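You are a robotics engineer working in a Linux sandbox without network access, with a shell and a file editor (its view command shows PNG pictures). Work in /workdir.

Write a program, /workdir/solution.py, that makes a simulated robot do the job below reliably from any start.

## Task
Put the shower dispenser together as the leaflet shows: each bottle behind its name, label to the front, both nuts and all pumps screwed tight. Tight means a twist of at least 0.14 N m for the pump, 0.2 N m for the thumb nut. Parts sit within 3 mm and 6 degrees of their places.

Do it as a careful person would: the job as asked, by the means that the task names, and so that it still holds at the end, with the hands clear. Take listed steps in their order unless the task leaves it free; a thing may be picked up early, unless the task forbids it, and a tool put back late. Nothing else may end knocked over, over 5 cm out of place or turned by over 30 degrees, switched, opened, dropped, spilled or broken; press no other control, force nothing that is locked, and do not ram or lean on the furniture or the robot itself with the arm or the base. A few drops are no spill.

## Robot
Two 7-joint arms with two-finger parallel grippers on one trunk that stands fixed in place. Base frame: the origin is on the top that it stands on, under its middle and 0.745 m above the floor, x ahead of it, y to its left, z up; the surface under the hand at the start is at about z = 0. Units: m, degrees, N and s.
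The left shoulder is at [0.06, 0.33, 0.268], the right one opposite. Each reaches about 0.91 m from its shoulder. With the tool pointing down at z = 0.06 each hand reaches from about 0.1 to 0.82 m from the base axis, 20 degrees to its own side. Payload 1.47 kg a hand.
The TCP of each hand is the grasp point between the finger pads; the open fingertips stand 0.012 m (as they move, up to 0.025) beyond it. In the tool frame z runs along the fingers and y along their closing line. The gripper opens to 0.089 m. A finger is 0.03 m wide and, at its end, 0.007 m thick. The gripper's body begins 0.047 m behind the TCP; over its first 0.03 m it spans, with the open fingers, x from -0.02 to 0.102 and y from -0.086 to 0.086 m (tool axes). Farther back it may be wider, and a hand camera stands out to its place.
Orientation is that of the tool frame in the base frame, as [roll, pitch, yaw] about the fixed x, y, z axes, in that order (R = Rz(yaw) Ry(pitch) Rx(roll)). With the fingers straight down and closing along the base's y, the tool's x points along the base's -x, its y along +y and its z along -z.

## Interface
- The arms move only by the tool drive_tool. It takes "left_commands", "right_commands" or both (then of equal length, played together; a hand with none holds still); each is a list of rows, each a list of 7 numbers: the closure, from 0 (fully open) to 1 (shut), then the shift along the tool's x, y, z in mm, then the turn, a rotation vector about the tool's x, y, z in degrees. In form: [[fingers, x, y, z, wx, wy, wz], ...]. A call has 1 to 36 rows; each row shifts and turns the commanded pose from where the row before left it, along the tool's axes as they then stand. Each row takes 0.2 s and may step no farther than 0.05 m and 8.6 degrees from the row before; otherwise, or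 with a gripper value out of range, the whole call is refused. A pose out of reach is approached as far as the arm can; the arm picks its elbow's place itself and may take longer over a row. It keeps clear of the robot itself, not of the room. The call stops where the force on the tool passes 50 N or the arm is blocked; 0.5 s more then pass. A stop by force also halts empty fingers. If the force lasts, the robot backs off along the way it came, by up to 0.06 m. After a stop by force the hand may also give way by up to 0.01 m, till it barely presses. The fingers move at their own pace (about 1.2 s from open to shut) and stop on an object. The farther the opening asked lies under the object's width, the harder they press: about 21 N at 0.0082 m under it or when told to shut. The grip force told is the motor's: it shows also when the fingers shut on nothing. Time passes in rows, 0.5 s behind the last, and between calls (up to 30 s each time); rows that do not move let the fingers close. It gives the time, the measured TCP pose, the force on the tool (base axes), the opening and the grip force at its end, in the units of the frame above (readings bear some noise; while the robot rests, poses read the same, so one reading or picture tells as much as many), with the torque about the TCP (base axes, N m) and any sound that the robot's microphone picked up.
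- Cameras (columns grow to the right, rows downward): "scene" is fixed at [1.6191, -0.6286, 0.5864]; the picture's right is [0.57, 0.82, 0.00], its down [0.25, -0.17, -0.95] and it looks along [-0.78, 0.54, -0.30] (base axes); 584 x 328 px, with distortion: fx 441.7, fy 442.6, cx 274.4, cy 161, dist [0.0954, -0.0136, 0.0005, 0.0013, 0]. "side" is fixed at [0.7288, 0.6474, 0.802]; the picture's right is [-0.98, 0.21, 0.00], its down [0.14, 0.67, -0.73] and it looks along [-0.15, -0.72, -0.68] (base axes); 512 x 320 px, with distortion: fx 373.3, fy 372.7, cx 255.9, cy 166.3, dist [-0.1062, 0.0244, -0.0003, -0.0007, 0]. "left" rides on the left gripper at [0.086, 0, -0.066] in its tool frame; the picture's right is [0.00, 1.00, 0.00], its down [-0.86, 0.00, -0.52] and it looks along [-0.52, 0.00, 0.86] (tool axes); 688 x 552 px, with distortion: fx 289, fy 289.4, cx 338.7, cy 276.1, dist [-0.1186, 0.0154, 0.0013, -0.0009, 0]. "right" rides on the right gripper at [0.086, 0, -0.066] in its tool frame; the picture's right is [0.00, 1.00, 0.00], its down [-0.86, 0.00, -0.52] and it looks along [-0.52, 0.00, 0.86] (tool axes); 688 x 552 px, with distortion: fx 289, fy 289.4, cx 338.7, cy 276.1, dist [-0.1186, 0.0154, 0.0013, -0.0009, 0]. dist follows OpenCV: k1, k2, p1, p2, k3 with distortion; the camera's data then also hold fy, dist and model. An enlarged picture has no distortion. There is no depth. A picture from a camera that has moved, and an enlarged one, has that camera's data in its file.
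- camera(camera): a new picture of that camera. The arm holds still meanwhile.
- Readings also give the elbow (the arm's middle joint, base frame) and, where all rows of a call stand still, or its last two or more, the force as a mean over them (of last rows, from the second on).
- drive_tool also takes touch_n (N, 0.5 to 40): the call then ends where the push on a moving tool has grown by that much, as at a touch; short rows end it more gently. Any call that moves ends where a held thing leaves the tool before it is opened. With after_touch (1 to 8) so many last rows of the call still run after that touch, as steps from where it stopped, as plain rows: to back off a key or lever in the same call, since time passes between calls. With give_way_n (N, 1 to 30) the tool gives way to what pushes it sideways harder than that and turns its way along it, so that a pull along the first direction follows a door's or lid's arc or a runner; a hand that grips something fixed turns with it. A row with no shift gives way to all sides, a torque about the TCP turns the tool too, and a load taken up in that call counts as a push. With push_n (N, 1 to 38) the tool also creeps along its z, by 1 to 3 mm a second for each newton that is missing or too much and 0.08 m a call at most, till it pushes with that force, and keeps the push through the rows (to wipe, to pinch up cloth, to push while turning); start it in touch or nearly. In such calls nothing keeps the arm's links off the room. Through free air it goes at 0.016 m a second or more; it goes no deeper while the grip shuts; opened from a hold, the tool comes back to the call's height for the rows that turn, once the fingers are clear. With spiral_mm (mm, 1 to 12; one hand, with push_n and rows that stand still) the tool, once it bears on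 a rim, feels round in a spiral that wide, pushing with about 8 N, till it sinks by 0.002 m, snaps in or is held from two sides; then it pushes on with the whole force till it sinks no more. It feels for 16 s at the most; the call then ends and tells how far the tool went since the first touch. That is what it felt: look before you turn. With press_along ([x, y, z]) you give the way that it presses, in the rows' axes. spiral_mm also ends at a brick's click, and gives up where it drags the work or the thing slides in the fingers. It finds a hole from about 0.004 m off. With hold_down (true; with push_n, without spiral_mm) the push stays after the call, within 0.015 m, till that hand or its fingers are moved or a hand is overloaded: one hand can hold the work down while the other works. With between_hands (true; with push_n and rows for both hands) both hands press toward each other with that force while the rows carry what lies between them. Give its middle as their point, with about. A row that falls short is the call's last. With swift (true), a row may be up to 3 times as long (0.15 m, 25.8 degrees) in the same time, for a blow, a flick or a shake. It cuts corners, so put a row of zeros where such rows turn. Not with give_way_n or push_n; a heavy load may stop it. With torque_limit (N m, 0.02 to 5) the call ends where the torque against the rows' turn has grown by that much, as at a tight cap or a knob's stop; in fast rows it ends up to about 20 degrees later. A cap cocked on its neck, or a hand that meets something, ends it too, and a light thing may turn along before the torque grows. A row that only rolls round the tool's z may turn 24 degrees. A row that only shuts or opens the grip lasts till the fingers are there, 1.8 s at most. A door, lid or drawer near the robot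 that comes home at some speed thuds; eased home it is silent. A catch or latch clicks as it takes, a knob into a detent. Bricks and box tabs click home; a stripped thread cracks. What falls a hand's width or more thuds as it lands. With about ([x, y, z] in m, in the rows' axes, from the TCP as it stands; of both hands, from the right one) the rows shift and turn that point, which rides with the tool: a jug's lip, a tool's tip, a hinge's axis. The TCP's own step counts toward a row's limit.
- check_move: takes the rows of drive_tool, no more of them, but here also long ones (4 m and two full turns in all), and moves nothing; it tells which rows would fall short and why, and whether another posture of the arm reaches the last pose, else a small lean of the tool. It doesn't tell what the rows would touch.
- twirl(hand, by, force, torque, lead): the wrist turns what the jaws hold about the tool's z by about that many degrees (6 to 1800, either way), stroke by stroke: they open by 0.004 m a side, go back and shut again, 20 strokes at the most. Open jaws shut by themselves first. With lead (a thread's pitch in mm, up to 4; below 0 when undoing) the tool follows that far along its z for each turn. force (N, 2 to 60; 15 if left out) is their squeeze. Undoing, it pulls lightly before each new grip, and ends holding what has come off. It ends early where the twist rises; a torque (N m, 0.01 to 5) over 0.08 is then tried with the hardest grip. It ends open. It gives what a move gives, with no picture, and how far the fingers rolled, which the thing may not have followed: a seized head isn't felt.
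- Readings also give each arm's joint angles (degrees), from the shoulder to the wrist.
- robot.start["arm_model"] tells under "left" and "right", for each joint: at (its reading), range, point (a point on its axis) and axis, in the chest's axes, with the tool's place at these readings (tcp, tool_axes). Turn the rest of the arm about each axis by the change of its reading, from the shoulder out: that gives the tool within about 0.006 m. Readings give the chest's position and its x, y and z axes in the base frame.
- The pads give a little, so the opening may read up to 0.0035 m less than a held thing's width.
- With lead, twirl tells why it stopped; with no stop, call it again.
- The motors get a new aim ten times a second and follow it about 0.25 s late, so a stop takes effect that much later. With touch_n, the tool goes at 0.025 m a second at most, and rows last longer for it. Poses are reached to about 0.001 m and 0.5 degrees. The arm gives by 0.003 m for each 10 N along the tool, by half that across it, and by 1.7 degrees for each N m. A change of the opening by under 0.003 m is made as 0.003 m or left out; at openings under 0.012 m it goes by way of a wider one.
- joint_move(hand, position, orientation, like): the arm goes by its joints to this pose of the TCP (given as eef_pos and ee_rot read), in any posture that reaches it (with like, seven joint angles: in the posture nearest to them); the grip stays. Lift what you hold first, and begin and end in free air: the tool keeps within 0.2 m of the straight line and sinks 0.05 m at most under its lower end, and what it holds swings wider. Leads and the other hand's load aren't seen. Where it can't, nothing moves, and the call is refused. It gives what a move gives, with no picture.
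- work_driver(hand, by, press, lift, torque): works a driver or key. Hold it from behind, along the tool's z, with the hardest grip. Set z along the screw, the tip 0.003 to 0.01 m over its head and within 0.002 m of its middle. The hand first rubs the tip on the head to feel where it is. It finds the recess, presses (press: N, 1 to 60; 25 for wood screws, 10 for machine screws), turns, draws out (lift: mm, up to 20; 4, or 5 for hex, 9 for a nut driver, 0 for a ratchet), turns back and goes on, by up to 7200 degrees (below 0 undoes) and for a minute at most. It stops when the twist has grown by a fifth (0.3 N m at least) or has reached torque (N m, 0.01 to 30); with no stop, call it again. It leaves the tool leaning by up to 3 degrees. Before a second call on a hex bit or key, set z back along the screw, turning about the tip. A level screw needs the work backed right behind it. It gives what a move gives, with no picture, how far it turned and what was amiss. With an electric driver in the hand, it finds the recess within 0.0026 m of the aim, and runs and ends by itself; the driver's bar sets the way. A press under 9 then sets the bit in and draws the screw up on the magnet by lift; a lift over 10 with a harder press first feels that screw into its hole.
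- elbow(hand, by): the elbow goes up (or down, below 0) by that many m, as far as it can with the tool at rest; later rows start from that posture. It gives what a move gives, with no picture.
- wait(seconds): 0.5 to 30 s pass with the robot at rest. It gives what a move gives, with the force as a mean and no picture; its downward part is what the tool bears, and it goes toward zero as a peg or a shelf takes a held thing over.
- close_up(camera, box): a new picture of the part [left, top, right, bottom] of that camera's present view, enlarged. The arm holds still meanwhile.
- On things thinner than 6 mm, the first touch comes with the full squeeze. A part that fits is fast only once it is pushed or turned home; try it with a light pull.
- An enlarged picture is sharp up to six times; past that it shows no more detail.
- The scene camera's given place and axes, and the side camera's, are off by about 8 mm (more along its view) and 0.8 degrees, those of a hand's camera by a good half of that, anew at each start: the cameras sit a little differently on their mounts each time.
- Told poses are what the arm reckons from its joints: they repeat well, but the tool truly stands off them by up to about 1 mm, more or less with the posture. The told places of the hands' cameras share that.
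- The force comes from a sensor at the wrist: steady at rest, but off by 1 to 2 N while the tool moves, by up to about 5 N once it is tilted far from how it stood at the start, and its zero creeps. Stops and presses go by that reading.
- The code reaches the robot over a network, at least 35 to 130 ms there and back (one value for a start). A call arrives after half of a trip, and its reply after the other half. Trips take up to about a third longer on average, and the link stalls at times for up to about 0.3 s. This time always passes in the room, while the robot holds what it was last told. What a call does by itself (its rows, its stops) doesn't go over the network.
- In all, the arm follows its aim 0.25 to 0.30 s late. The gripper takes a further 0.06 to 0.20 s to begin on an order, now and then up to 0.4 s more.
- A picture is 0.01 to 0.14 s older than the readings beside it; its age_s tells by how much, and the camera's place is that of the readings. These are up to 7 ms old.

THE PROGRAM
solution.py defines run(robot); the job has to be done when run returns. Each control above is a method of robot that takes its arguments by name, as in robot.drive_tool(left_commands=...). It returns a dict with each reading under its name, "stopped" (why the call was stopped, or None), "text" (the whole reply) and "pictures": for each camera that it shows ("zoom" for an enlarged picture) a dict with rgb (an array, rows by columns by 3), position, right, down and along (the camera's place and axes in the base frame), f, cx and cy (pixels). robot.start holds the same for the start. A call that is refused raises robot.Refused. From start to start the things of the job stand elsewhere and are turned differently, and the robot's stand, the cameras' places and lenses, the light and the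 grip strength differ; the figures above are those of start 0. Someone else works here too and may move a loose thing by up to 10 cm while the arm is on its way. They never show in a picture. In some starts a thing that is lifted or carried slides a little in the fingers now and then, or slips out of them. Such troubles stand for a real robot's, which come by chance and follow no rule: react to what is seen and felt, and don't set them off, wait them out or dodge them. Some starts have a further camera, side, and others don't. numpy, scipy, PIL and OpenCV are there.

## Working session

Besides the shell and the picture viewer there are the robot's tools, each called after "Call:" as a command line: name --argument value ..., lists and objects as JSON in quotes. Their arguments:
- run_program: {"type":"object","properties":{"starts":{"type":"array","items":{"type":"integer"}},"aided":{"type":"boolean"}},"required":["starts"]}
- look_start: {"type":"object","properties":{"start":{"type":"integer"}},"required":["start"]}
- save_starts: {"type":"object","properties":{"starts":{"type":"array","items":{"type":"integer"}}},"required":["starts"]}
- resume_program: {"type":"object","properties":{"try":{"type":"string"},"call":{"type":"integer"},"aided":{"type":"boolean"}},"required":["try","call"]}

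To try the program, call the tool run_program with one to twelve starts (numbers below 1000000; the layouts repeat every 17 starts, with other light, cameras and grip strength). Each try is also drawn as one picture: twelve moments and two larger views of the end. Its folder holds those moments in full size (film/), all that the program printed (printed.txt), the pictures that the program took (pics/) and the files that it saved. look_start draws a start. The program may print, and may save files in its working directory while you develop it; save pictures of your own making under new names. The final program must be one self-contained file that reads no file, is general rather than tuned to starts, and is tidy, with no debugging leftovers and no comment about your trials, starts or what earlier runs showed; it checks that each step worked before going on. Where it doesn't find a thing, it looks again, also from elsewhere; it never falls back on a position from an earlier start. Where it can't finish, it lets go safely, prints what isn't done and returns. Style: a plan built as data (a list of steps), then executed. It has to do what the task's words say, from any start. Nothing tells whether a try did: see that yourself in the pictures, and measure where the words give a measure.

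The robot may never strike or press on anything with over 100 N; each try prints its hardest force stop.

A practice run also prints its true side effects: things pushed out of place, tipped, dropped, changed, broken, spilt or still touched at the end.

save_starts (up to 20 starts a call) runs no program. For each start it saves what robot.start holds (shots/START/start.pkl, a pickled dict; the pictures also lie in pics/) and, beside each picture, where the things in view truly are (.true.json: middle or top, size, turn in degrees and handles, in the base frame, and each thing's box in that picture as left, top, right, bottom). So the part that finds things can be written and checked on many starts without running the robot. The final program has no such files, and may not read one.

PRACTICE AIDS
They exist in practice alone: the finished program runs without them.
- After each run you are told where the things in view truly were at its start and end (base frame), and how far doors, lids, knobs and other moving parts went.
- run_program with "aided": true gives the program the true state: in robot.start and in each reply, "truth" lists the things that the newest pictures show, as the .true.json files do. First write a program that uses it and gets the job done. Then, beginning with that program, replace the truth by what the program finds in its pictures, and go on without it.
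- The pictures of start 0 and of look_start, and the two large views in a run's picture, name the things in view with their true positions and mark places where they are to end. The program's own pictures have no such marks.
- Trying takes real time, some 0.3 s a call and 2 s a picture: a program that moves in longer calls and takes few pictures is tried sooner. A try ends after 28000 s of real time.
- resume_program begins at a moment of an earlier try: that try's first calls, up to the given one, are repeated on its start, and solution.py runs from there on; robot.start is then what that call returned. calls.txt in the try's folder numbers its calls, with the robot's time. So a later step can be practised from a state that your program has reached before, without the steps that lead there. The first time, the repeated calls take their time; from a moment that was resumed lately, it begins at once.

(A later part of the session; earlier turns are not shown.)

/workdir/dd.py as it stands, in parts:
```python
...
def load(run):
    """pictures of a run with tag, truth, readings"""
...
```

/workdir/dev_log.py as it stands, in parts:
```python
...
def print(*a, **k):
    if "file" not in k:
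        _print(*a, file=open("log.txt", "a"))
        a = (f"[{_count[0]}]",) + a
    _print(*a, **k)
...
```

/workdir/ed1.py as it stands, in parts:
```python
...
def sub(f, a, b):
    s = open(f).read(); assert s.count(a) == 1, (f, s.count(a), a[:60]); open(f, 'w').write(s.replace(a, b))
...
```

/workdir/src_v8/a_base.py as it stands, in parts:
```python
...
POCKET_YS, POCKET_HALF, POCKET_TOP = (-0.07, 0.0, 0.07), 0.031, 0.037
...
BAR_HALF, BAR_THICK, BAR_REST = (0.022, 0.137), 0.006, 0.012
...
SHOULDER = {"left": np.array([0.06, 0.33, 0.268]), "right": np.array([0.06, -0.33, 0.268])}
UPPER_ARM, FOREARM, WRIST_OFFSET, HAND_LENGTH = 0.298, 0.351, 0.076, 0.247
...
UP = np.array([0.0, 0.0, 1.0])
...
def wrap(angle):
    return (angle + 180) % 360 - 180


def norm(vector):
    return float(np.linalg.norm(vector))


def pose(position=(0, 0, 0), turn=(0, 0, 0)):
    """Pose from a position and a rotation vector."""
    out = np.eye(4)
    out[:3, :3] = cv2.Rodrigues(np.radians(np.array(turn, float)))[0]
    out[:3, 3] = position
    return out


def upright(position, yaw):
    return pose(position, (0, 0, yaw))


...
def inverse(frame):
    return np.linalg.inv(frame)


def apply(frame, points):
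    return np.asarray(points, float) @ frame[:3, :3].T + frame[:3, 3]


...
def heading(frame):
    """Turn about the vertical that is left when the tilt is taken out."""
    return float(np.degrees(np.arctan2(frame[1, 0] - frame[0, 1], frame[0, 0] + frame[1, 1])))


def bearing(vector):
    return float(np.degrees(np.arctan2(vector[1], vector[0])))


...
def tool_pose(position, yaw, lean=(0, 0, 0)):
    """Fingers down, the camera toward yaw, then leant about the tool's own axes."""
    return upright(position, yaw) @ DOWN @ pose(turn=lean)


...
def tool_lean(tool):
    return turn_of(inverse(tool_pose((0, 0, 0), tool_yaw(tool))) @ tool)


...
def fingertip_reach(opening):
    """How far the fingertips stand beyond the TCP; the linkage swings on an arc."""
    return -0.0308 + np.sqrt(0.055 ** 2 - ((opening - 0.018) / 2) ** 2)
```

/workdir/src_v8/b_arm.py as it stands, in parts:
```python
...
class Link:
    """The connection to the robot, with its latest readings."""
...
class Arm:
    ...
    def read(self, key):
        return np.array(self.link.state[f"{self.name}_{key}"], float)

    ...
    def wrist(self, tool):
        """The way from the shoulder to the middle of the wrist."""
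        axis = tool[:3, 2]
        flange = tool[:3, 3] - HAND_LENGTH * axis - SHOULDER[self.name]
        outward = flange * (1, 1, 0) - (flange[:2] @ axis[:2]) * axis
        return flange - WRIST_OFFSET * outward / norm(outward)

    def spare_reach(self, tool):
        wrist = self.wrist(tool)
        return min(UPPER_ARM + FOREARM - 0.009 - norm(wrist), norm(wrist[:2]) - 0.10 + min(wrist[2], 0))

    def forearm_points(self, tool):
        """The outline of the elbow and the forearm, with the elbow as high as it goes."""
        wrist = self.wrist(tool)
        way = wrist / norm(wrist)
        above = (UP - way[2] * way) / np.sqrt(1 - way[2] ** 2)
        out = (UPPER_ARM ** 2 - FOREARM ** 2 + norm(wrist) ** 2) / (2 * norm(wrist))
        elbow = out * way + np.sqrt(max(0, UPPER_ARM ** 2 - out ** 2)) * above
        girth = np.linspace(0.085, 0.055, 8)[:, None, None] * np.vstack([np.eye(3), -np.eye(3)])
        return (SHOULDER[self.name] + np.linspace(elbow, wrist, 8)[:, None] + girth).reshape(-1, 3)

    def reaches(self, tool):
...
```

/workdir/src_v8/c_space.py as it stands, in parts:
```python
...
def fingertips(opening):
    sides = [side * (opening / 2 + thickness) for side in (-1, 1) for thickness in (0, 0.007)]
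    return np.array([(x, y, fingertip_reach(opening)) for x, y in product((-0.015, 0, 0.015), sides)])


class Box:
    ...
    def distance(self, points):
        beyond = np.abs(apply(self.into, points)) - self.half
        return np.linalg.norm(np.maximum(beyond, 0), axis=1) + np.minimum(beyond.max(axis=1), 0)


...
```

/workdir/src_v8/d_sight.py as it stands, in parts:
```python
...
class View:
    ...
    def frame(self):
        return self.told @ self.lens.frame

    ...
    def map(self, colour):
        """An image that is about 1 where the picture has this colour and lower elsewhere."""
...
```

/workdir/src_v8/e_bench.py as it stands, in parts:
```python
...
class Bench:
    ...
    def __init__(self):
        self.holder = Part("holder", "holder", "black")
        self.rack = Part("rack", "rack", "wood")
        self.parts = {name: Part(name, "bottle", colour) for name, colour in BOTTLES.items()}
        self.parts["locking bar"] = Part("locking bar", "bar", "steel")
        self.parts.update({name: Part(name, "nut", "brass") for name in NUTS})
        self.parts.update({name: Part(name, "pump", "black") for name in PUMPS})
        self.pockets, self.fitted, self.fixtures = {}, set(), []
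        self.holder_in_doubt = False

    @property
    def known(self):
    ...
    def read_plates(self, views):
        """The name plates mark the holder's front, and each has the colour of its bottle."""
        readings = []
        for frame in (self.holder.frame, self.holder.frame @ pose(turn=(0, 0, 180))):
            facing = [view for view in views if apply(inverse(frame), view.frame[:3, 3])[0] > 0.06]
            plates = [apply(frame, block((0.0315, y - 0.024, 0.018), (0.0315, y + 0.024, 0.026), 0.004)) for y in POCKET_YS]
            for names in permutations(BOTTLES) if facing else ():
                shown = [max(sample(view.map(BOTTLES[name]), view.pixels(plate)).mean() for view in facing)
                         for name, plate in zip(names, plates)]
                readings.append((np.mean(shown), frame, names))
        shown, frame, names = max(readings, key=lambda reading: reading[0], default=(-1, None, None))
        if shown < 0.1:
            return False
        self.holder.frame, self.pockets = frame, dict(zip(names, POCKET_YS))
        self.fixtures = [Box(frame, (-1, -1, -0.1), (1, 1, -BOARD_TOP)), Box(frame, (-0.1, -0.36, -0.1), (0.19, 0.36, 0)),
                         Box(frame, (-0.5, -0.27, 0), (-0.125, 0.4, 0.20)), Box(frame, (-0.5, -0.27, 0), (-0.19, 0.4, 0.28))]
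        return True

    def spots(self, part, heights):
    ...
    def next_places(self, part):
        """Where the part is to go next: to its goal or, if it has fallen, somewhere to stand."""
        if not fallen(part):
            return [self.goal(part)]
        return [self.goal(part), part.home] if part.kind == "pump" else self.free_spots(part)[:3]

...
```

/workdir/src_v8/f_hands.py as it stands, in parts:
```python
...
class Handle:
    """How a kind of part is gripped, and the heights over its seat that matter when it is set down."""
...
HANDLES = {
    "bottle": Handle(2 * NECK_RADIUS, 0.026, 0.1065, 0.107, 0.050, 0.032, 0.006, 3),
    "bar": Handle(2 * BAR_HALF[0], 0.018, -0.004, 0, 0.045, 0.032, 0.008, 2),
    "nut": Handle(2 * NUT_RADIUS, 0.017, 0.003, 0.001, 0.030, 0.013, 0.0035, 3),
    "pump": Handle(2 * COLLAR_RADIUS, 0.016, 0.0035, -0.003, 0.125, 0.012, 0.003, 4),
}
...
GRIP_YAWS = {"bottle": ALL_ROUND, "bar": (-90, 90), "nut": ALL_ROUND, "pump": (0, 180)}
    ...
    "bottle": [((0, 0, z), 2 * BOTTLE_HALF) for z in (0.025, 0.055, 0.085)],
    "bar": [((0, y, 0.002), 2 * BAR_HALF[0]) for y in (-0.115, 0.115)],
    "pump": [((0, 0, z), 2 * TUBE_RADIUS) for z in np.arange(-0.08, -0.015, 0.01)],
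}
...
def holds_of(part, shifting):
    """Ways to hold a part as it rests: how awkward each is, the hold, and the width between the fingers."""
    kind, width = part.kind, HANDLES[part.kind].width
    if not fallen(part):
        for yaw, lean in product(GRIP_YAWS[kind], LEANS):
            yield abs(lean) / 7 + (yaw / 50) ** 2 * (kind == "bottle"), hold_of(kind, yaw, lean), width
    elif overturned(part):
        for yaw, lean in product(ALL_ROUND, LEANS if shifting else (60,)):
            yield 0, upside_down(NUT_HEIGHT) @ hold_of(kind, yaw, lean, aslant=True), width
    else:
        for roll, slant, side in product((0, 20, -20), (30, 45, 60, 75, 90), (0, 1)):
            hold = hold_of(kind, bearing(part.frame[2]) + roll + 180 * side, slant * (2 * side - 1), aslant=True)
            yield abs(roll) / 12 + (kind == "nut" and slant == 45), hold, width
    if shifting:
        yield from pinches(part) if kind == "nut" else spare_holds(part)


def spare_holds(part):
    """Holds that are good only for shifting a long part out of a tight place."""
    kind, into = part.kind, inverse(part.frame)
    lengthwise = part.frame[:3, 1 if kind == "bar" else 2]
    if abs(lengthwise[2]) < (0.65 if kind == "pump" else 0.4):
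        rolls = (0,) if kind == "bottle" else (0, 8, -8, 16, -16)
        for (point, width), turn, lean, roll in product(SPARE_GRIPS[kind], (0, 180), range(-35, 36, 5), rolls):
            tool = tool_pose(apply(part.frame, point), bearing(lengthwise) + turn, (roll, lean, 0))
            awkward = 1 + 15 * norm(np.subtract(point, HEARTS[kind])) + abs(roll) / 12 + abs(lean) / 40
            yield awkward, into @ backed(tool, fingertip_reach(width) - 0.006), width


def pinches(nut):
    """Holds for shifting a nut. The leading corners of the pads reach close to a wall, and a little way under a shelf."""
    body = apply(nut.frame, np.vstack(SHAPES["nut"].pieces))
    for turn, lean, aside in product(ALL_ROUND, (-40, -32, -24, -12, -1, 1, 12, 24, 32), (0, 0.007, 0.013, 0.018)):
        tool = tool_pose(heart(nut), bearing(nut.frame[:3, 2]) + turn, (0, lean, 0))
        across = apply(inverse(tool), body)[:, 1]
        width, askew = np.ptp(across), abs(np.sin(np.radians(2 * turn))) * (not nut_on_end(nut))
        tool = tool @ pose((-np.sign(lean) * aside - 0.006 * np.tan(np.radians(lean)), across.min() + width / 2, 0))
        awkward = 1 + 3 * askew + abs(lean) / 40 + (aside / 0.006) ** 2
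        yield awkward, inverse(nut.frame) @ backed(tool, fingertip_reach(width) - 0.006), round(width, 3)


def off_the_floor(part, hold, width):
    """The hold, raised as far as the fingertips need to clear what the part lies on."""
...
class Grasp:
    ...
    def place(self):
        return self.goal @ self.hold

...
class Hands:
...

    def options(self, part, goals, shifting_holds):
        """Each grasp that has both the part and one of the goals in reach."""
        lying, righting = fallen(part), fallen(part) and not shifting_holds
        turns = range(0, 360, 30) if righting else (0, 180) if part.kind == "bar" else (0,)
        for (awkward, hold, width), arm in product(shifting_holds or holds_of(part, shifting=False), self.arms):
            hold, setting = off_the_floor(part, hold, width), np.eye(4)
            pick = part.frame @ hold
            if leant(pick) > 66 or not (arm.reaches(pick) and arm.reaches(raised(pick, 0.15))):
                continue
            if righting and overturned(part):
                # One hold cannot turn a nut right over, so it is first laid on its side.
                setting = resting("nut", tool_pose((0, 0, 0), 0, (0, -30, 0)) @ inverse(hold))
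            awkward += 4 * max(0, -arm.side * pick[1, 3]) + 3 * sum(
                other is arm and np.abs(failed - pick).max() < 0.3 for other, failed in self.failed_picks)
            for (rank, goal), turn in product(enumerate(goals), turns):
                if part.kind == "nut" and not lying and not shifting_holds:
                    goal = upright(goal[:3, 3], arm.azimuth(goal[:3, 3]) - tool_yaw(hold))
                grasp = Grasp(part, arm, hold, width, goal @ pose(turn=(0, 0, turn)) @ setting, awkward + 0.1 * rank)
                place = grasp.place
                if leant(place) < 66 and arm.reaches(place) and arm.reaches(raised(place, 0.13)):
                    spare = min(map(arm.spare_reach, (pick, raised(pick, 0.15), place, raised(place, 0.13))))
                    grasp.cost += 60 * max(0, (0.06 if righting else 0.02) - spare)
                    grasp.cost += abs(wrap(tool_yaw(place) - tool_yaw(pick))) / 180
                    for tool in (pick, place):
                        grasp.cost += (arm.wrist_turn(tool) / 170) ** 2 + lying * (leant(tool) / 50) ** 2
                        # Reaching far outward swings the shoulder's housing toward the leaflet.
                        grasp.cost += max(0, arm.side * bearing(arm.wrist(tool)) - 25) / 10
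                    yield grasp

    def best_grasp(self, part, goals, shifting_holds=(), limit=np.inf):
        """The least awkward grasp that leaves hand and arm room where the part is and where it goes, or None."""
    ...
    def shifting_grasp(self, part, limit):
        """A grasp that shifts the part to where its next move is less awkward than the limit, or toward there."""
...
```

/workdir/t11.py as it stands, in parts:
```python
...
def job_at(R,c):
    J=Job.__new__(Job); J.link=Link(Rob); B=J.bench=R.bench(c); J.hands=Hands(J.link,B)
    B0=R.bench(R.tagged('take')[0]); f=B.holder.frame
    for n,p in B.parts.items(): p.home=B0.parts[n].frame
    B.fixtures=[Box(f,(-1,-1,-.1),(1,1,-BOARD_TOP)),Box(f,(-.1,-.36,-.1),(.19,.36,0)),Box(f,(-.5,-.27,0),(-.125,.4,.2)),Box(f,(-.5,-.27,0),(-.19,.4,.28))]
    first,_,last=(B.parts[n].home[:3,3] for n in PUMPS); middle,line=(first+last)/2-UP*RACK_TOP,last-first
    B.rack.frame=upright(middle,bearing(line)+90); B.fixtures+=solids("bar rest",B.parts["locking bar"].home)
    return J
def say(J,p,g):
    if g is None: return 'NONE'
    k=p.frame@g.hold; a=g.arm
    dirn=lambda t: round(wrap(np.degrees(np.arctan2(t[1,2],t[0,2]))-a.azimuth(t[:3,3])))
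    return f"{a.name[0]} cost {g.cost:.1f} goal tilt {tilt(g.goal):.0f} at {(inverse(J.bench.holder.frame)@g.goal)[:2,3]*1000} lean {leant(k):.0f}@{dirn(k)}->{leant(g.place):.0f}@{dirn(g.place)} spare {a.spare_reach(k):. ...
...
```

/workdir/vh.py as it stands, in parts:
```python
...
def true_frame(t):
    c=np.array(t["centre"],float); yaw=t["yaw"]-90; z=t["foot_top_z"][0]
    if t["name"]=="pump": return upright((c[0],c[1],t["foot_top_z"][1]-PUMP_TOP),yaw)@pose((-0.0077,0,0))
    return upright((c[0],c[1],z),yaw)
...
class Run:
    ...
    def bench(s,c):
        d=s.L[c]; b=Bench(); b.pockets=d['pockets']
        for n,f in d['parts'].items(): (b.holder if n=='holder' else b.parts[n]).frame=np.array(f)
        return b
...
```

```bash
cd /workdir && ls runs/043_start67 runs/043_start67/film | head -30; cat t53.py | head -30; cat fk.py | head -30
```

```text
runs/043_start67:
calls.txt
film
film.png
log.txt
pics
printed.txt
solution.py
truth.jsonl

runs/043_start67/film:
00_0s.png
01_34s.png
02_75s.png
03_118s.png
04_176s.png
05_259s.png
06_368s.png
07_515s.png
08_723s.png
09_848s.png
10_1058s.png
11_1207s.png
import re,sys,numpy as np
for run in sys.argv[1:]:
    print('==',run)
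    for l in open(f'runs/{run}/log.txt'):
        m=re.match(r'(\d+) (\d+) ([lr]) (\w+) (\d+) (\{.*?\})? ?(\[.*?\]) (\[.*?\]) F (\[.*?\]) M (\[.*?\]) op ([\d.]+) ([\d.-]+) j (\[.*?\])(.*)',l)
        if not m: continue
        p,F,j=eval(m[7]),eval(m[9]),eval(m[13])
        if (m[3]=='l' and j[0]<-12) or (m[3]=='r' and j[0]>50) or (np.linalg.norm(F)>3 and float(m[12])<5) or (p[0]<0.36 and abs(p[1])<0.25): print(l.strip()[:200])
import pickle,numpy as np
from scipy.spatial.transform import Rotation as Rot
from scipy.optimize import least_squares
M=pickle.load(open('/workdir/shots/1/start.pkl','rb'))['arm_model']
def fk(h,q):
    m=M[h]; T=np.eye(4)
    for p,a,d in zip(m['point'],m['axis'],np.array(q)-m['at']):
        R=Rot.from_rotvec(np.array(a)/np.linalg.norm(a)*np.radians(d)).as_matrix(); X=np.eye(4); X[:3,:3]=R; X[:3,3]=p-R@p; T=T@X
    E=np.eye(4); E[:3,:3]=np.array(m['tool_axes']).T; E[:3,3]=m['tcp']
    T=T@E; T[2,3]+=.268; return T
def ik(h,T,j3,q0):
    def f(x):
        q=np.r_[x[:2],j3,x[2:]]; F=fk(h,q); return np.r_[(F[:3,3]-T[:3,3])*1000,Rot.from_matrix(F[:3,:3].T@T[:3,:3]).as_rotvec(degrees=True)]
    x=least_squares(f,np.delete(q0,2)).x; return np.r_[x[:2],j3,x[2:]]
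if __name__=='__main__':
  for q0 in ([0,12,0,91,0,78,0],[0,40,0,130,0,90,0],[0,40,0,70,0,30,0],[0,-20,0,60,0,80,0]):
    q0=np.array(q0,float);T=fk('left',q0)
    for j3 in (25,45,70):
        q=ik('left',T,j3,q0); d=[fk('left',q0+(q-q0)*s)[:3,3]-T[:3,3] for s in np.linspace(0,1,11)]
        print(T[:3,3].round(2),j3,q.round(),(max(d,key=np.linalg.norm)*1000).round(1))
```

```bash
cd /workdir && python3 -c "
import cv2,numpy as np
a=cv2.imread('runs/043_start67/film/11_1207s.png'); import glob
b=cv2.imread(sorted(glob.glob('runs/043_start63/film/*'))[8]); print(a.shape,b.shape)
h=max(a.shape[0],b.shape[0]); w=max(a.shape[1],b.shape[1])
im=np.zeros((a.shape[0]+b.shape[0],w,3),np.uint8); im[:a.shape[0],:a.shape[1]]=a; im[a.shape[0]:,:b.shape[1]]=b
cv2.imwrite('v/a.png',im)"
```

```text
(400, 640, 3) (400, 640, 3)
```

View /workdir/v/a.png

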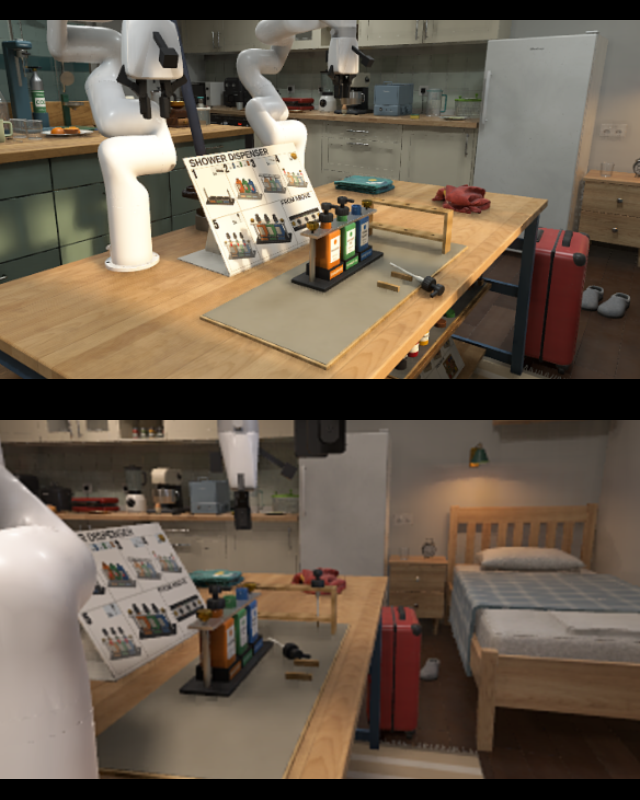

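```bash
cd /workdir && cat > t62.py <<'EOF'
from vh import *
import pickle
LE={}
for s in range(17):
    ts=[t for f in glob.glob(f'shots/{s}/pics/*.true.json') for t in (lambda j: j if isinstance(j,list) else j.get('things',j))(json.load(open(f)))]
    h=next(t for t in ts if 'holder' in t['name']); l=next((t for t in ts if 'leaflet' in t['name']),None)
    H=true_frame(h); LE[s]=(H,l)
    print(s,'holder',np.round(H[:2,3]*1000),round(heading(H)),'leaf',np.round(apply(inverse(H),l['centre'])*1000),l['size'],round(wrap(l['yaw']-h['yaw'])),l['foot_top_z'])
pickle.dump(LE,open('/tmp/le.pkl','wb'))
EOF
python3 t62.py
```

```text
0 holder [515. -30.] 0 leaf [-280.   31.  124.] [0.42, 0.193, 0.265] 15 [0.0, 0.265]
1 holder [515.  70.] 0 leaf [-244.  108.  124.] [0.42, 0.193, 0.265] 8 [0.0, 0.265]
2 holder [515.  70.] 0 leaf [-282.   29.  124.] [0.42, 0.193, 0.265] -1 [0.0, 0.265]
3 holder [515. -30.] 0 leaf [-295.   14.  124.] [0.42, 0.193, 0.265] -6 [0.0, 0.265]
4 holder [515. -30.] 0 leaf [-292.   49.  124.] [0.42, 0.193, 0.265] -4 [0.0, 0.265]
5 holder [515.  70.] 0 leaf [-254.   66.  124.] [0.42, 0.193, 0.265] 4 [0.0, 0.265]
6 holder [414.  39.] -45 leaf [-285.   80.  124.] [0.42, 0.193, 0.265] 22 [0.0, 0.265]
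7 holder [515.  20.] 0 leaf [-311.  -11.  124.] [0.42, 0.193, 0.265] 2 [0.0, 0.265]
8 holder [515. -30.] 0 leaf [-297.   43.  124.] [0.42, 0.193, 0.265] 4 [0.0, 0.265]
9 holder [465.  20.] 0 leaf [-268.   15.  124.] [0.42, 0.193, 0.265] 4 [0.0, 0.265]
10 holder [465. -30.] 0 leaf [-272.   58.  124.] [0.42, 0.193, 0.265] -8 [0.0, 0.265]
11 holder [515.  20.] 0 leaf [-256.   52.  124.] [0.42, 0.193, 0.265] 9 [0.0, 0.265]
12 holder [414.  39.] -45 leaf [-281.  127.  124.] [0.42, 0.193, 0.265] -3 [0.0, 0.265]
13 holder [515. -30.] 0 leaf [-277.  111.  124.] [0.42, 0.193, 0.265] -7 [0.0, 0.265]
14 holder [515. -30.] 0 leaf [-289.   72.  124.] [0.42, 0.193, 0.265] 5 [0.0, 0.265]
15 holder [456. -11.] 45 leaf [-255.    7.   67.] [0.42, 0.193, 0.265] 0 [-0.04, 0.191]
16 holder [515. -80.] 0 leaf [-286.   37.  124.] [0.42, 0.193, 0.265] -4 [0.0, 0.265]
```

```bash
cd /workdir && cat > t63.py <<'EOF'
from vh import *
import pickle
from t11 import Rob
LE=pickle.load(open('/tmp/le.pkl','rb')); L=Link(Rob); A={'l':Arm(L,'left'),'r':Arm(L,'right')}
def elbow(a,tool):
    w=a.wrist(tool); way=w/norm(w); above=(UP-way[2]*way)/np.sqrt(1-way[2]**2); out=(UPPER_ARM**2-FOREARM**2+norm(w)**2)/(2*norm(w))
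    return out*way+np.sqrt(max(0,UPPER_ARM**2-out**2))*above
rows=[]
for f in sorted(glob.glob('runs/*/log.txt')):
    run=f.split('/')[1]
    if int(run[:3])<26: continue
    s=int(run.split('start')[1])%17; H,l=LE[s]
    if s==15: continue
    F=upright(l['centre'][:2]+[0],l['yaw']-90); edge=apply(F,np.linspace((-.03,-.21,.265),(-.03,.21,.265),43))
    for ln in open(f):
        m=re.match(r'(\d+) (\d+) ([lr]) (\w+) (\d+) (\{.*?\})? ?(\[.*?\]) (\[.*?\]) F (\[.*?\]) M (\[.*?\]) op ([\d.]+) ([\d.-]+) j (\[.*?\])(.*)',ln)
        if not m: continue
        p,r,j=eval(m[7]),eval(m[8]),eval(m[13]); hit='leant' in ln
        if not hit and 'touch_n' not in ln: continue
        a=A[m[3]]; tool=pose(p,Rotation.from_euler('xyz',r,degrees=True).as_rotvec(degrees=True)); e=elbow(a,tool)
        seg=SHOULDER[a.name]+np.linspace(0,1,21)[:,None]*e; D=np.linalg.norm(seg[:,None]-edge,axis=2); k=np.unravel_index(D.argmin(),D.shape)
        rows.append((round(D.min()*1000),hit,run,s,m[1],m[3],k[0]/20,round(np.degrees(np.arcsin(e[2]/UPPER_ARM))),round(a.spare_reach(tool)*1000),j[:2]))
rows.sort(); seen=set()
for r in rows:
    k=(r[3],r[5],r[1],r[0]//8)
    if k not in seen and (r[0]<150 or r[1]): seen.add(k); print(*r)
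EOF
python3 t63.py
```

```text
22 True 026_start3 3 277 l 0.7 5 -7 [49, -23]
33 True 026_start3 3 294 l 0.7 8 -5 [51, -25]
40 True 026_start3 3 230 l 0.7 10 5 [57, -34]
61 True 043_start63 12 311 l 0.4 25 34 [38, -3]
69 True 043_start67 16 540 r 0.45 21 25 [12, 9]
71 False 043_start67 16 444 r 0.45 27 44 [26, -1]
71 False 043_start78 10 326 l 0.5 25 39 [40, 1]
71 True 026_start3 3 281 l 0.65 18 12 [58, -22]
72 False 033_start8 8 209 r 0.6 21 34 [39, 1]
72 False 042_start62 11 114 l 0.45 28 46 [27, 1]
72 True 026_start3 3 278 l 0.65 18 11 [58, -22]
73 False 026_start0 0 197 r 0.75 17 46 [43, -20]
73 False 036_start4 4 379 r 0.55 20 30 [43, -3]
75 False 043_start63 12 249 l 0.4 30 50 [42, -20]
75 True 026_start3 3 240 r 0.45 19 62 [1, 40]
76 False 027_start33 16 104 r 0.4 29 53 [40, 0]
77 False 035_start6 6 235 l 0.7 19 41 [-28, 17]
79 False 029_start1 1 585 l 0.5 26 72 [5, 25]
79 True 043_start67 16 539 r 0.4 25 23 [10, 9]
80 False 029_start10 10 481 l 0.45 29 59 [32, 10]
80 False 033_start6 6 489 l 0.6 23 75 [65, -23]
80 False 042_start59 8 107 r 0.6 23 34 [39, 3]
81 True 026_start10 10 243 l 0.45 22 19 [-1, 36]
81 True 043_start67 16 541 r 0.4 27 26 [10, 9]
82 False 032_start7 7 263 l 0.45 28 56 [36, -6]
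82 False 042_start60 9 94 l 0.35 36 87 [28, 2]
82 False 043_start63 12 573 l 0.35 35 88 [54, -20]
86 False 027_start33 16 89 r 0.4 33 69 [22, 2]
86 False 027_start36 2 92 l 0.4 32 66 [22, 2]
86 False 027_start37 3 93 r 0.45 28 48 [25, 3]
86 False 037_start48 14 203 l 0.4 32 61 [20, -4]
88 False 027_start34 0 104 r 0.75 20 32 [37, 3]
88 False 035_start6 6 236 l 0.6 24 65 [-25, 19]
89 False 034_start2 2 107 l 0.4 36 81 [10, -2]
89 False 043_start63 12 278 l 0.35 37 89 [24, 1]
90 False 028_start10 10 305 r 0.5 27 60 [58, -17]
90 False 028_start13 13 122 l 0.5 29 49 [17, 0]
90 False 032_start3 3 179 l 0.6 24 40 [47, -26]
90 False 033_start8 8 682 l 0.45 28 48 [24, 2]
91 False 033_start4 4 553 l 0.5 29 40 [33, -12]
91 False 043_start67 16 563 r 0.4 37 116 [34, -8]
92 False 029_start1 1 549 l 0.5 29 57 [34, -6]
92 False 032_start7 7 220 l 0.4 29 64 [28, -7]
93 True 026_start3 3 168 r 0.4 27 94 [-7, 41]
94 False 032_start0 0 120 l 0.45 24 40 [43, -25]
94 False 042_start56 5 98 l 0.45 33 67 [22, 2]
94 False 043_start78 10 655 l 0.45 34 116 [54, -23]
96 False 028_start13 13 162 l 0.55 30 55 [33, -5]
96 False 036_start4 4 416 r 0.55 26 39 [33, 1]
97 False 027_start35 1 96 l 0.45 32 66 [22, 2]
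97 False 027_start40 6 115 l 0.5 32 70 [44, -21]
97 False 033_start8 8 247 r 0.55 28 54 [39, -7]
99 False 026_start10 10 193 l 0.4 37 92 [35, 1]
99 False 037_start48 14 140 l 0.35 41 123 [22, 2]
99 False 042_start62 11 210 l 0.35 40 103 [19, -4]
99 False 043_start63 12 536 l 0.3 44 127 [33, 1]
100 False 033_start8 8 688 l 0.4 31 59 [5, 23]
100 False 042_start60 9 215 l 0.25 43 118 [15, -1]
101 False 032_start7 7 225 l 0.4 34 90 [27, -7]
101 False 033_start4 4 588 l 0.5 32 62 [21, 1]
101 False 042_start61 10 299 r 0.45 28 54 [41, 4]
101 False 043_start67 16 492 l 0.65 22 35 [36, -6]
104 False 033_start6 6 324 l 0.45 35 80 [13, 16]
104 False 036_start19 2 259 l 0.35 42 122 [11, 12]
104 False 036_start4 4 258 l 0.5 35 101 [47, -27]
104 False 043_start64 13 249 l 0.55 30 49 [49, -11]
105 False 029_start10 10 674 l 0.4 33 75 [12, -1]
105 False 035_start8 8 132 l 0.4 38 103 [32, -7]
105 False 042_start59 8 91 r 0.55 28 48 [26, 1]
105 False 043_start67 16 85 r 0.35 44 129 [48, -21]
106 True 026_start10 10 245 l 0.4 33 7 [-7, 39]
107 False 032_start3 3 135 l 0.6 30 64 [46, -23]
108 False 027_start35 1 111 l 0.4 41 108 [12, -4]
108 False 027_start46 12 114 l 0.3 48 154 [18, 2]
108 False 032_start7 7 226 l 0.35 37 104 [25, -8]
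108 False 037_start48 14 274 l 0.3 47 71 [30, 19]
108 False 043_start77 9 272 l 0.25 48 162 [-6, 19]
109 False 042_start56 5 113 l 0.4 42 121 [6, 1]
111 False 033_start4 4 199 r 0.5 29 49 [25, 2]
112 False 029_start13 13 428 l 0.5 36 101 [30, -5]
112 False 033_start8 8 150 l 0.35 37 87 [9, 14]
112 False 035_start4 4 117 l 0.45 38 100 [32, -7]
112 False 035_start6 6 184 l 0.45 38 139 [57, -33]
112 False 042_start60 9 296 l 0.2 60 135 [45, -2]
112 True 026_start3 3 289 r 0.35 38 152 [-18, 50]
113 False 032_start0 0 125 l 0.4 36 95 [47, -25]
113 False 042_start58 7 111 l 0.35 46 70 [31, 17]
113 True 036_start19 2 191 l 0.3 26 19 [-50, 33]
114 False 027_start34 0 89 r 0.7 28 49 [26, 2]
114 False 042_start62 11 153 l 0.3 46 69 [36, 11]
114 False 043_start78 10 626 l 0.4 42 127 [30, -14]
115 False 028_start1 1 220 l 0.35 44 132 [14, -5]
116 False 027_start36 2 113 l 0.35 43 54 [38, 2]
117 False 027_start46 12 289 l 0.25 52 107 [15, -2]
117 False 032_start3 3 140 l 0.55 33 81 [46, -25]
117 True 043_start63 12 314 l 0.25 55 44 [37, -19]
120 False 029_start10 10 395 l 0.35 46 134 [17, 6]
120 False 029_start13 13 581 l 0.45 42 83 [0, 20]
120 False 032_start0 0 126 l 0.35 38 111 [45, -26]
120 False 033_start6 6 226 l 0.45 42 75 [12, 23]
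120 False 033_start8 8 465 l 0.35 48 39 [30, 20]
120 False 035_start4 4 118 l 0.45 41 118 [29, -8]
120 False 037_start48 14 110 l 0.25 54 206 [21, -2]
120 False 042_start60 9 116 l 0.15 69 196 [36, 4]
121 False 028_start13 13 105 r 0.7 24 35 [39, 4]
122 True 036_start19 2 189 l 0.3 37 4 [-56, 48]
123 False 036_start4 4 140 r 0.45 34 95 [32, -12]
123 False 042_start58 7 105 l 0.3 41 113 [15, -4]
123 False 042_start62 11 216 l 0.25 55 105 [24, -2]
124 False 027_start36 2 378 l 0.25 55 124 [2, -4]
124 False 032_start3 3 98 r 0.3 53 109 [22, 21]
124 False 043_start63 12 583 l 0.2 56 120 [-6, 16]
126 False 028_start10 10 295 r 0.4 17 51 [10, 21]
126 False 037_start48 14 93 r 0.6 28 49 [25, 2]
126 False 043_start69 1 437 l 0.3 51 131 [12, -8]
127 False 032_start3 3 141 l 0.55 36 96 [44, -26]
128 False 026_start0 0 119 l 0.35 42 132 [30, -11]
128 False 026_start6 6 263 l 0.4 46 87 [34, -15]
128 False 027_start33 16 80 r 0.25 59 142 [27, 10]
128 False 028_start1 1 254 l 0.3 52 212 [-2, 12]
128 False 029_start10 10 475 l 0.3 50 176 [8, 12]
128 False 033_start4 4 250 l 0.4 42 128 [12, 4]
128 False 033_start8 8 325 r 0.5 37 100 [29, -9]
128 False 035_start2 2 258 l 0.25 52 98 [31, 11]
128 False 043_start63 12 200 l 0.15 64 168 [10, -1]
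128 True 035_start2 2 170 l 0.25 34 118 [-58, 22]
129 False 029_start10 10 512 r 0.4 38 104 [19, 15]
129 False 032_start3 3 174 l 0.55 37 100 [47, -27]
129 False 032_start7 7 356 l 0.3 55 110 [24, 20]
129 False 037_start48 14 390 l 0.2 63 150 [20, 14]
129 False 043_start71 3 186 r 0.3 44 146 [-11, 22]
130 False 028_start8 8 140 l 0.3 49 171 [2, 18]
130 False 042_start62 11 138 l 0.25 60 149 [39, -5]
131 False 026_start0 0 156 r 0.65 26 103 [-15, 36]
131 False 042_start56 5 174 l 0.3 55 201 [6, 2]
131 False 042_start58 7 79 r 0.4 47 81 [36, 9]
136 False 027_start33 16 65 r 0.2 66 179 [35, -6]
136 False 027_start37 3 99 r 0.25 61 154 [30, 4]
136 False 027_start40 6 146 l 0.35 50 171 [25, -2]
136 False 027_start46 12 238 l 0.05 84 190 [28, 20]
136 False 032_start7 7 155 l 0.25 54 194 [14, -1]
136 False 033_start4 4 453 l 0.4 48 39 [23, 32]
136 False 035_start2 2 112 l 0.2 63 265 [20, -35]
136 False 042_start59 8 298 l 0.25 58 102 [23, 19]
136 False 042_start61 10 436 l 0.3 56 72 [24, 31]
136 False 042_start62 11 322 l 0.2 66 107 [18, 19]
137 False 028_start1 1 942 l 0.25 56 105 [-2, 28]
138 False 026_start0 0 240 l 0.3 50 166 [26, -5]
138 False 027_start37 3 174 l 0.5 38 86 [21, 0]
139 False 042_start56 5 119 l 0.25 53 102 [30, 12]
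139 True 035_start2 2 166 l 0.15 55 61 [-62, 28]
141 False 026_start0 0 162 r 0.65 36 95 [32, -12]
141 False 029_start13 13 191 r 0.65 28 55 [35, 3]
141 False 029_start13 13 331 l 0.4 46 66 [28, 21]
141 False 043_start67 16 287 l 0.6 33 68 [19, 9]
142 False 037_start48 14 264 l 0.05 81 258 [10, 2]
143 False 029_start10 10 134 r 0.3 41 119 [37, -22]
144 False 026_start3 3 63 r 0.2 67 186 [10, 18]
144 False 027_start33 16 110 r 0.1 75 219 [21, -5]
144 False 027_start36 2 208 l 0.1 75 216 [26, -10]
144 False 028_start10 10 116 r 0.3 43 119 [29, -11]
144 False 033_start13 13 176 l 0.4 47 36 [30, 21]
144 False 033_start4 4 265 l 0.35 51 179 [17, 1]
144 False 033_start8 8 732 l 0.2 58 210 [-35, 51]
144 False 042_start56 5 241 l 0.2 60 131 [17, 21]
144 False 042_start58 7 283 l 0.2 66 111 [21, 15]
144 False 042_start61 10 515 l 0.25 63 151 [22, 22]
145 False 043_start69 1 411 l 0.2 64 220 [9, -1]
146 False 042_start62 11 267 l 0.05 82 251 [3, 3]
146 False 043_start71 3 269 l 0.45 37 96 [-6, 27]
147 False 026_start0 0 246 l 0.25 60 132 [33, -6]
147 False 029_start6 6 578 l 0.3 56 203 [28, -10]
148 False 036_start4 4 107 r 0.35 46 148 [8, 14]
148 False 042_start58 7 64 r 0.3 56 124 [44, -8]
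```

```bash
cd /workdir && cat ed1.py | head -12; cat t39.py | head -30; cat > e21.py <<'EOF'
from ed1 import *
sub('b_arm','''    def forearm_points(self, tool):
        """The outline of the elbow and the forearm, with the elbow as high as it goes."""
        wrist = self.wrist(tool)
''','''    def elbow(self, tool):
        """The way from the shoulder to the elbow when that is as high as it goes."""
        wrist = self.wrist(tool)
''')
sub('b_arm','''        elbow = out * way + np.sqrt(max(0, UPPER_ARM ** 2 - out ** 2)) * above
        girth = np.linspace(0.085, 0.055, 8)[:, None, None] * np.vstack([np.eye(3), -np.eye(3)])
        return (SHOULDER[self.name] + np.linspace(elbow, wrist, 8)[:, None] + girth).reshape(-1, 3)
''','''        return out * way + np.sqrt(max(0, UPPER_ARM ** 2 - out ** 2)) * above

    def upper_arm_axis(self, tool):
        return SHOULDER[self.name] + np.outer((0.45, 0.6, 0.8), self.elbow(tool))

    def forearm_points(self, tool):
        """The outline of the elbow and the forearm."""
        girth = np.linspace(0.085, 0.055, 8)[:, None, None] * np.vstack([np.eye(3), -np.eye(3)])
        return (SHOULDER[self.name] + np.linspace(self.elbow(tool), self.wrist(tool), 8)[:, None] + girth).reshape(-1, 3)
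''')
sub('e_bench','''        self.holder_in_doubt = False

    @property''','''        self.leaflet_ridge, self.holder_in_doubt = None, False

    @property''')
sub('e_bench','''(-0.19, 0.4, 0.28))]
''','''(-0.19, 0.4, 0.28))]
        self.leaflet_ridge = Box(frame, (-0.33, -0.19, 0), (-0.26, 0.34, 0.256))
''')
sub('f_hands','''                        # Reaching far outward swings the shoulder's housing toward the leaflet.
                        grasp.cost += max(0, arm.side * bearing(arm.wrist(tool)) - 25) / 10
''','''                        grasp.cost += self.nearness_to_leaflet(arm, tool)
''')
sub('f_hands','''    def options(self, part, goals, shifting_holds):''','''    def nearness_to_leaflet(self, arm, tool):
        """A long reach lowers the upper arm toward its top edge; an outward one swings the shoulder's housing at it."""
        room = self.bench.leaflet_ridge.distance(arm.upper_arm_axis(tool)).min()
        return 120 * max(0, 0.08 - room) + max(0, arm.side * bearing(arm.wrist(tool)) - 25) / 10

    def options(self, part, goals, shifting_holds):''')
sub('f_hands','''    "bar": [((0, y, 0.002), 2 * BAR_HALF[0]) for y in (-0.115, 0.115)],
''','')
sub('f_hands','''        yield from pinches(part) if kind == "nut" else spare_holds(part)
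''','''        yield from {"nut": pinches, "bar": bar_holds}.get(kind, spare_holds)(part)
''')
sub('f_hands','''    """Holds that are good only for shifting a long part out of a tight place."""
    kind, into = part.kind, inverse(part.frame)
    lengthwise = part.frame[:3, 1 if kind == "bar" else 2]
''','''    """Holds that are good only for shifting a lying bottle or pump out of a tight place."""
    kind, into, lengthwise = part.kind, inverse(part.frame), part.frame[:3, 2]
''')
sub('f_hands','''def pinches(nut):''','''def bar_holds(bar):
    """Holds for shifting the bar: across an end, or by the strip beside a hole, with a fingertip's corner in that hole."""
    ends = product((0,), (-0.115, 0.115), range(-35, 36, 10), (2 * BAR_HALF[0],))
    strips = product((-0.0175, 0.0175), POCKET_YS, (-35, -27, 27, 35), (0.009,))
    for (x, y, lean, width), yaw, roll in product([*ends, *strips], GRIP_YAWS["bar"], range(-16, 17, 4)):
        corner = (0.0125 * np.sign(lean * abs(x)), 0, -fingertip_reach(width) - 0.001)
        hold = tool_pose((x, y, 0), yaw, (roll, 0, 0)) @ pose(turn=(0, lean, 0)) @ pose(corner)
        hold = off_the_floor(bar, off_the_floor(bar, hold, width), width + HANDLES["bar"].play)
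        bite = BAR_THICK - apply(hold, fingertips(width))[::2, 2].reshape(3, 2).min(axis=0).max()
        if bite > 0.003:
            yield 4 + 20 * abs(y) + abs(lean) / 40 - 700 * min(bite, 0.005), hold, width


def pinches(nut):''')
EOF
python3 e21.py && sed -i 's/^    first,_,last=/    B.leaflet_ridge=Box(f,(-0.33,-0.19,0),(-0.26,0.34,0.256))\n    first,_,last=/' t11.py && cat > t64.py <<'EOF'
from t11 import *
for run,c in (('043_start71',184),('043_start77',208)):
  R=Run(run)
  for x,y,z,roll,yaw in [(82,0,0,0,0),(90,0,0,0,0),(74,0,0,0,3),(67.3,0,0,0,0),(65,5,5.7,16,0),(55.2,2,8,21,0),(66,0,10,28,0),(103,-3,6,-16,0)]:
    J=job_at(R,c); p=J.bench.parts['locking bar']; p.frame=J.bench.holder.frame@upright(np.array((x,y,z))/1000,yaw)@pose(turn=(0,roll,0)); H=J.hands
    t0=time.process_time(); g=H.best_grasp(p,J.bench.next_places(p)); d=bool(g)
    g=g or H.shifting_grasp(p,np.inf)
    print(run,(x,roll),'direct' if d else 'shift',say(J,p,g)[:60],g and (g.width,apply(g.hold,(0,0,fingertip_reach(g.width)))*1000,tool_lean(g.hold),apply(g.hold,fingertips(g.width))[::2,2].reshape(3,2).min(axis=0)*1000),round(time.process_time()-t0))
EOF
python3 t64.py | sed 's/array//g'
```

```text
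import re
def sub(f, a, b):
    s = open(f).read(); assert s.count(a) == 1, (f, s.count(a), a[:60]); open(f, 'w').write(s.replace(a, b))
def cut(f, a, z, b):
    s = open(f).read(); assert s.count(a) == 1, (f, s.count(a), a[:60]); i = s.index(a); j = s.index(z, i) if z else len(s); open(f, 'w').write(s[:i] + b + s[j:])
from t11 import *
def picks(J,p,n=8):
    B=J.bench; out=[]
    for (awk,hold,w),arm in product(holds_of(p,True),J.hands.arms):
        pick=p.frame@off_the_floor(p,hold,w); pts=hand_above_tips(w+HANDLES[p.kind].play)
        if leant(pick)>66 or not(arm.reaches(pick) and arm.reaches(raised(pick,.15))): continue
        boxes=J.hands.obstacles(arm,p,True); worst=(.02,)
        for b,u in SHIFT_PATH:
            P=apply(raised(backed(pick,b),u),pts)
            for bx in boxes:
                if clearance(P,[bx])<min(worst[0],.02):
                    d=bx.distance(P); worst=(d.min(),(b,u),(pts[d.argmin()]*1000).round().tolist(),(apply(inverse(B.holder.frame),(bx.low+bx.high)/2)*1000).round().tolist())
        out.append((round(float(worst[0])*1000,1),arm.name[0],round(w*1000),round(awk,1),'yaw',round(wrap(tool_yaw(pick)-heading(B.holder.frame))),tool_lean(pick).round().tolist()[:2],*worst[1:],'fore',round(1000*clearance(arm.forearm_points(pick),boxes))))
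    for o in sorted(out,key=lambda o:-o[0])[:n]: print('  ',o)
if __name__=='__main__':
    R=Run('034_start8'); cs=[c for c in R.L if 135<c<=148 and 'zoom' in R.L[c]['cams']]; J=job_at(R,cs[-1]); p=J.bench.parts[NUTS[1]]
    J.bench.find(p,[R.view(c) for c in cs],[p.frame],True,.95)
    print((inverse(J.bench.holder.frame)@p.frame)[:3]*100,tilt(p.frame)); picks(J,p,8); chain(J,p)
    from mont import mont
    mont([draw(R.view(c),[p],J.bench.scene,2,300) for c in cs],'v/u.png',4)Traceback (most recent call last):
  File "/workdir/e21.py", line 2, in <module>
    sub('b_arm','''    def forearm_points(self, tool):
    ~~~^^^^^^^^^^^^^^^^^^^^^^^^^^^^^^^^^^^^^^^^^^^^^^^
            """The outline of the elbow and the forearm, with the elbow as high as it goes."""
            ^^^^^^^^^^^^^^^^^^^^^^^^^^^^^^^^^^^^^^^^^^^^^^^^^^^^^^^^^^^^^^^^^^^^^^^^^^^^^^^^^^
    ...<3 lines>...
            wrist = self.wrist(tool)
            ^^^^^^^^^^^^^^^^^^^^^^^^
    ''')
    ^^^^
  File "/workdir/ed1.py", line 3, in sub
    s = open(f).read(); assert s.count(a) == 1, (f, s.count(a), a[:60]); open(f, 'w').write(s.replace(a, b))
        ~~~~^^^
FileNotFoundError: [Errno 2] No such file or directory: 'b_arm'
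python3.13: can't open file '/workdir/t64.py': [Errno 2] No such file or directory
```

```bash
cd /workdir && cat > ed1.py <<'EOF'
import re,os
def _p(f): return f if os.path.exists(f) else f'/workdir/src/{f}.py'
def sub(f, a, b):
    f=_p(f); s = open(f).read(); assert s.count(a) == 1, (f, s.count(a), a[:60]); open(f, 'w').write(s.replace(a, b))
def cut(f, a, z, b):
    f=_p(f); s = open(f).read(); assert s.count(a) == 1, (f, s.count(a), a[:60]); i = s.index(a); j = s.index(z, i) if z else len(s); open(f, 'w').write(s[:i] + b + s[j:])
EOF
python3 e21.py && sed -i 's/^    first,_,last=/    B.leaflet_ridge=Box(f,(-0.33,-0.19,0),(-0.26,0.34,0.256))\n    first,_,last=/' t11.py && cat > t64.py <<'EOF'
from t11 import *
for run,c in (('043_start71',184),('043_start77',208)):
  R=Run(run)
  for x,y,z,roll,yaw in [(82,0,0,0,0),(90,0,0,0,0),(74,0,0,0,3),(67.3,0,0,0,0),(65,5,5.7,16,0),(55.2,2,8,21,0),(66,0,10,28,0),(103,-3,6,-16,0)]:
    J=job_at(R,c); p=J.bench.parts['locking bar']; p.frame=J.bench.holder.frame@upright(np.array((x,y,z))/1000,yaw)@pose(turn=(0,roll,0)); H=J.hands
    t0=time.process_time(); g=H.best_grasp(p,J.bench.next_places(p)); d=bool(g)
    g=g or H.shifting_grasp(p,np.inf)
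    print(run[-2:],(x,roll),'direct' if d else 'shift',say(J,p,g)[:12],g and (g.width,*map(str,(apply(g.hold,(0,0,fingertip_reach(g.width)))*1000,tool_lean(g.hold),apply(g.hold,fingertips(g.width))[::2,2].reshape(3,2).min(axis=0)*1000))),round(time.process_time()-t0))
EOF
python3 t64.py | tr -s ' '
```

```text
71 (82, 0) shift r cost 2.6 g (0.009, '[17.5 10.7 7.7]', '[-0. 27. -0.]', '[0.9 0.9]') 3
71 (90, 0) shift r cost 1.4 g (0.009, '[17.5 10.7 7.7]', '[-0. 27. -0.]', '[0.9 0.9]') 1
71 (74, 0) shift r cost 4.6 g (0.009, '[18. 10.7 9.1]', '[ 4.2 27. -0. ]', '[2.7 2. ]') 1
71 (67.3, 0) shift r cost 17.9 (0.044, '[ -0. -115.6 9.5]', '[-0. 35. -0.]', '[0.9 0.9]') 1
71 (65, 16) shift r cost 4.8 g (0.044, '[ -2.4 -115.6 9.1]', '[-4.3 34.9 0. ]', '[-1.1 2. ]') 2
71 (55.2, 21) shift r cost 5.0 g (0.044, '[ -3.3 -115.6 9.3]', '[-4.3 34.9 0. ]', '[-0.8 2.3]') 2
71 (66, 28) direct r cost 17.1 (0.044, '[-3.7 2.7 8. ]', '[-0. 20. -0.]', '[2.9 2.9]') 0
71 (103, -16) shift r cost 1.5 g (0.009, '[18.4 10.7 6.5]', '[ 8.3 26.8 0. ]', '[ 0.4 -0.9]') 2
77 (82, 0) shift l cost 2.6 g (0.009, '[ 18. -10.7 9.2]', '[-4.2 27. -0. ]', '[2.1 2.7]') 2
77 (90, 0) shift l cost 1.4 g (0.009, '[ 17.5 -10.7 7.8]', '[ 0. 27. 0.]', '[1. 1.]') 2
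77 (74, 0) shift r cost 4.9 g (0.009, '[ 18. -59.3 9.2]', '[ 4.2 27. 0. ]', '[2.7 2.1]') 1
77 (67.3, 0) shift r cost 17.8 (0.044, '[ 0. -115.6 9.6]', '[-0. 35. 0.]', '[1. 1.]') 1
77 (65, 16) shift r cost 4.7 g (0.044, '[ -2.4 -115.6 9.1]', '[-4.3 34.9 0. ]', '[-1.1 2. ]') 3
77 (55.2, 21) shift r cost 5.1 g (0.044, '[ -3.4 -115.6 9.5]', '[-4.3 34.9 0. ]', '[-0.6 2.4]') 2
77 (66, 28) direct r cost 4.1 g (0.044, '[-3.7 1.4 5.5]', '[ 0. 10. 0.]', '[2.9 2.9]') 0
77 (103, -16) shift r cost 1.5 g (0.009, '[19.3 10.7 6.3]', '[16.6 26.3 0. ]', '[ 1. -1.5]') 2
```

```bash
cd /workdir && python3 - <<'EOF'
from ed1 import *
sub('f_hands','Handle(2 * BAR_HALF[0], 0.018,','Handle(2 * BAR_HALF[0], 0.012,')
sub('f_hands','(-35, -27, 27, 35), (0.009,))','(-45, -35, -27, 27, 35, 45), (0.009,))')
sub('f_hands','range(-16, 17, 4)):','range(-15, 16, 3)):')
EOF
python3 t64.py | tr -s ' '
```

```text
71 (82, 0) shift r cost 1.8 g (0.009, '[17.5 10.7 7.9]', '[-0. 27. -0.]', '[1.1 1.1]') 2
71 (90, 0) shift r cost 1.5 g (0.009, '[17.5 10.7 7.9]', '[-0. 27. -0.]', '[1.1 1.1]') 2
71 (74, 0) shift r cost 3.4 g (0.009, '[ 17.5 -61.9 11.6]', '[ 0. 45. -0.]', '[1. 1.]') 2
71 (67.3, 0) shift r cost 6.2 g (0.009, '[ 17.5 -61.9 11.6]', '[ 0. 45. -0.]', '[1. 1.]') 2
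71 (65, 16) shift r cost 4.8 g (0.044, '[ -2.5 -115.6 9.5]', '[-3.2 35. -0. ]', '[-0.2 2.1]') 4
71 (55.2, 21) shift r cost 5.1 g (0.044, '[ -3.5 -115.6 9.9]', '[-3.2 35. -0. ]', '[0.1 2.4]') 3
71 (66, 28) direct r cost 5.0 g (0.044, '[-3.7 2.7 8. ]', '[-0. 20. -0.]', '[2.9 2.9]') 0
71 (103, -16) shift r cost 1.5 g (0.009, '[18.5 10.7 6.5]', '[ 9.3 26.8 0. ]', '[ 0.5 -0.9]') 3
77 (82, 0) shift l cost 2.0 g (0.009, '[ 17.5 -10.7 8. ]', '[ 0. 27. 0.]', '[1.1 1.1]') 3
77 (90, 0) shift l cost 1.5 g (0.009, '[ 17.5 -10.7 8. ]', '[ 0. 27. 0.]', '[1.1 1.1]') 2
77 (74, 0) shift r cost 3.4 g (0.009, '[ 17.5 -61.9 11.7]', '[ 0. 45. -0.]', '[1.1 1.1]') 2
77 (67.3, 0) shift r cost 6.3 g (0.009, '[ 17.5 -61.9 11.7]', '[-0. 45. 0.]', '[1.1 1.1]') 2
77 (65, 16) shift r cost 4.7 g (0.044, '[ -2.5 -115.6 9.5]', '[-3.2 35. -0. ]', '[-0.2 2.1]') 4
77 (55.2, 21) shift r cost 5.1 g (0.044, '[ -3.6 -115.6 10.1]', '[-3.2 35. -0. ]', '[0.3 2.6]') 3
77 (66, 28) direct r cost 3.9 g (0.044, '[-3.7 1.4 5.5]', '[ 0. 10. 0.]', '[2.9 2.9]') 0
77 (103, -16) shift l cost 1.5 g (0.009, '[ 18.2 -10.7 6.5]', '[-6.2 26.9 0. ]', '[-0.7 0.2]') 3
```

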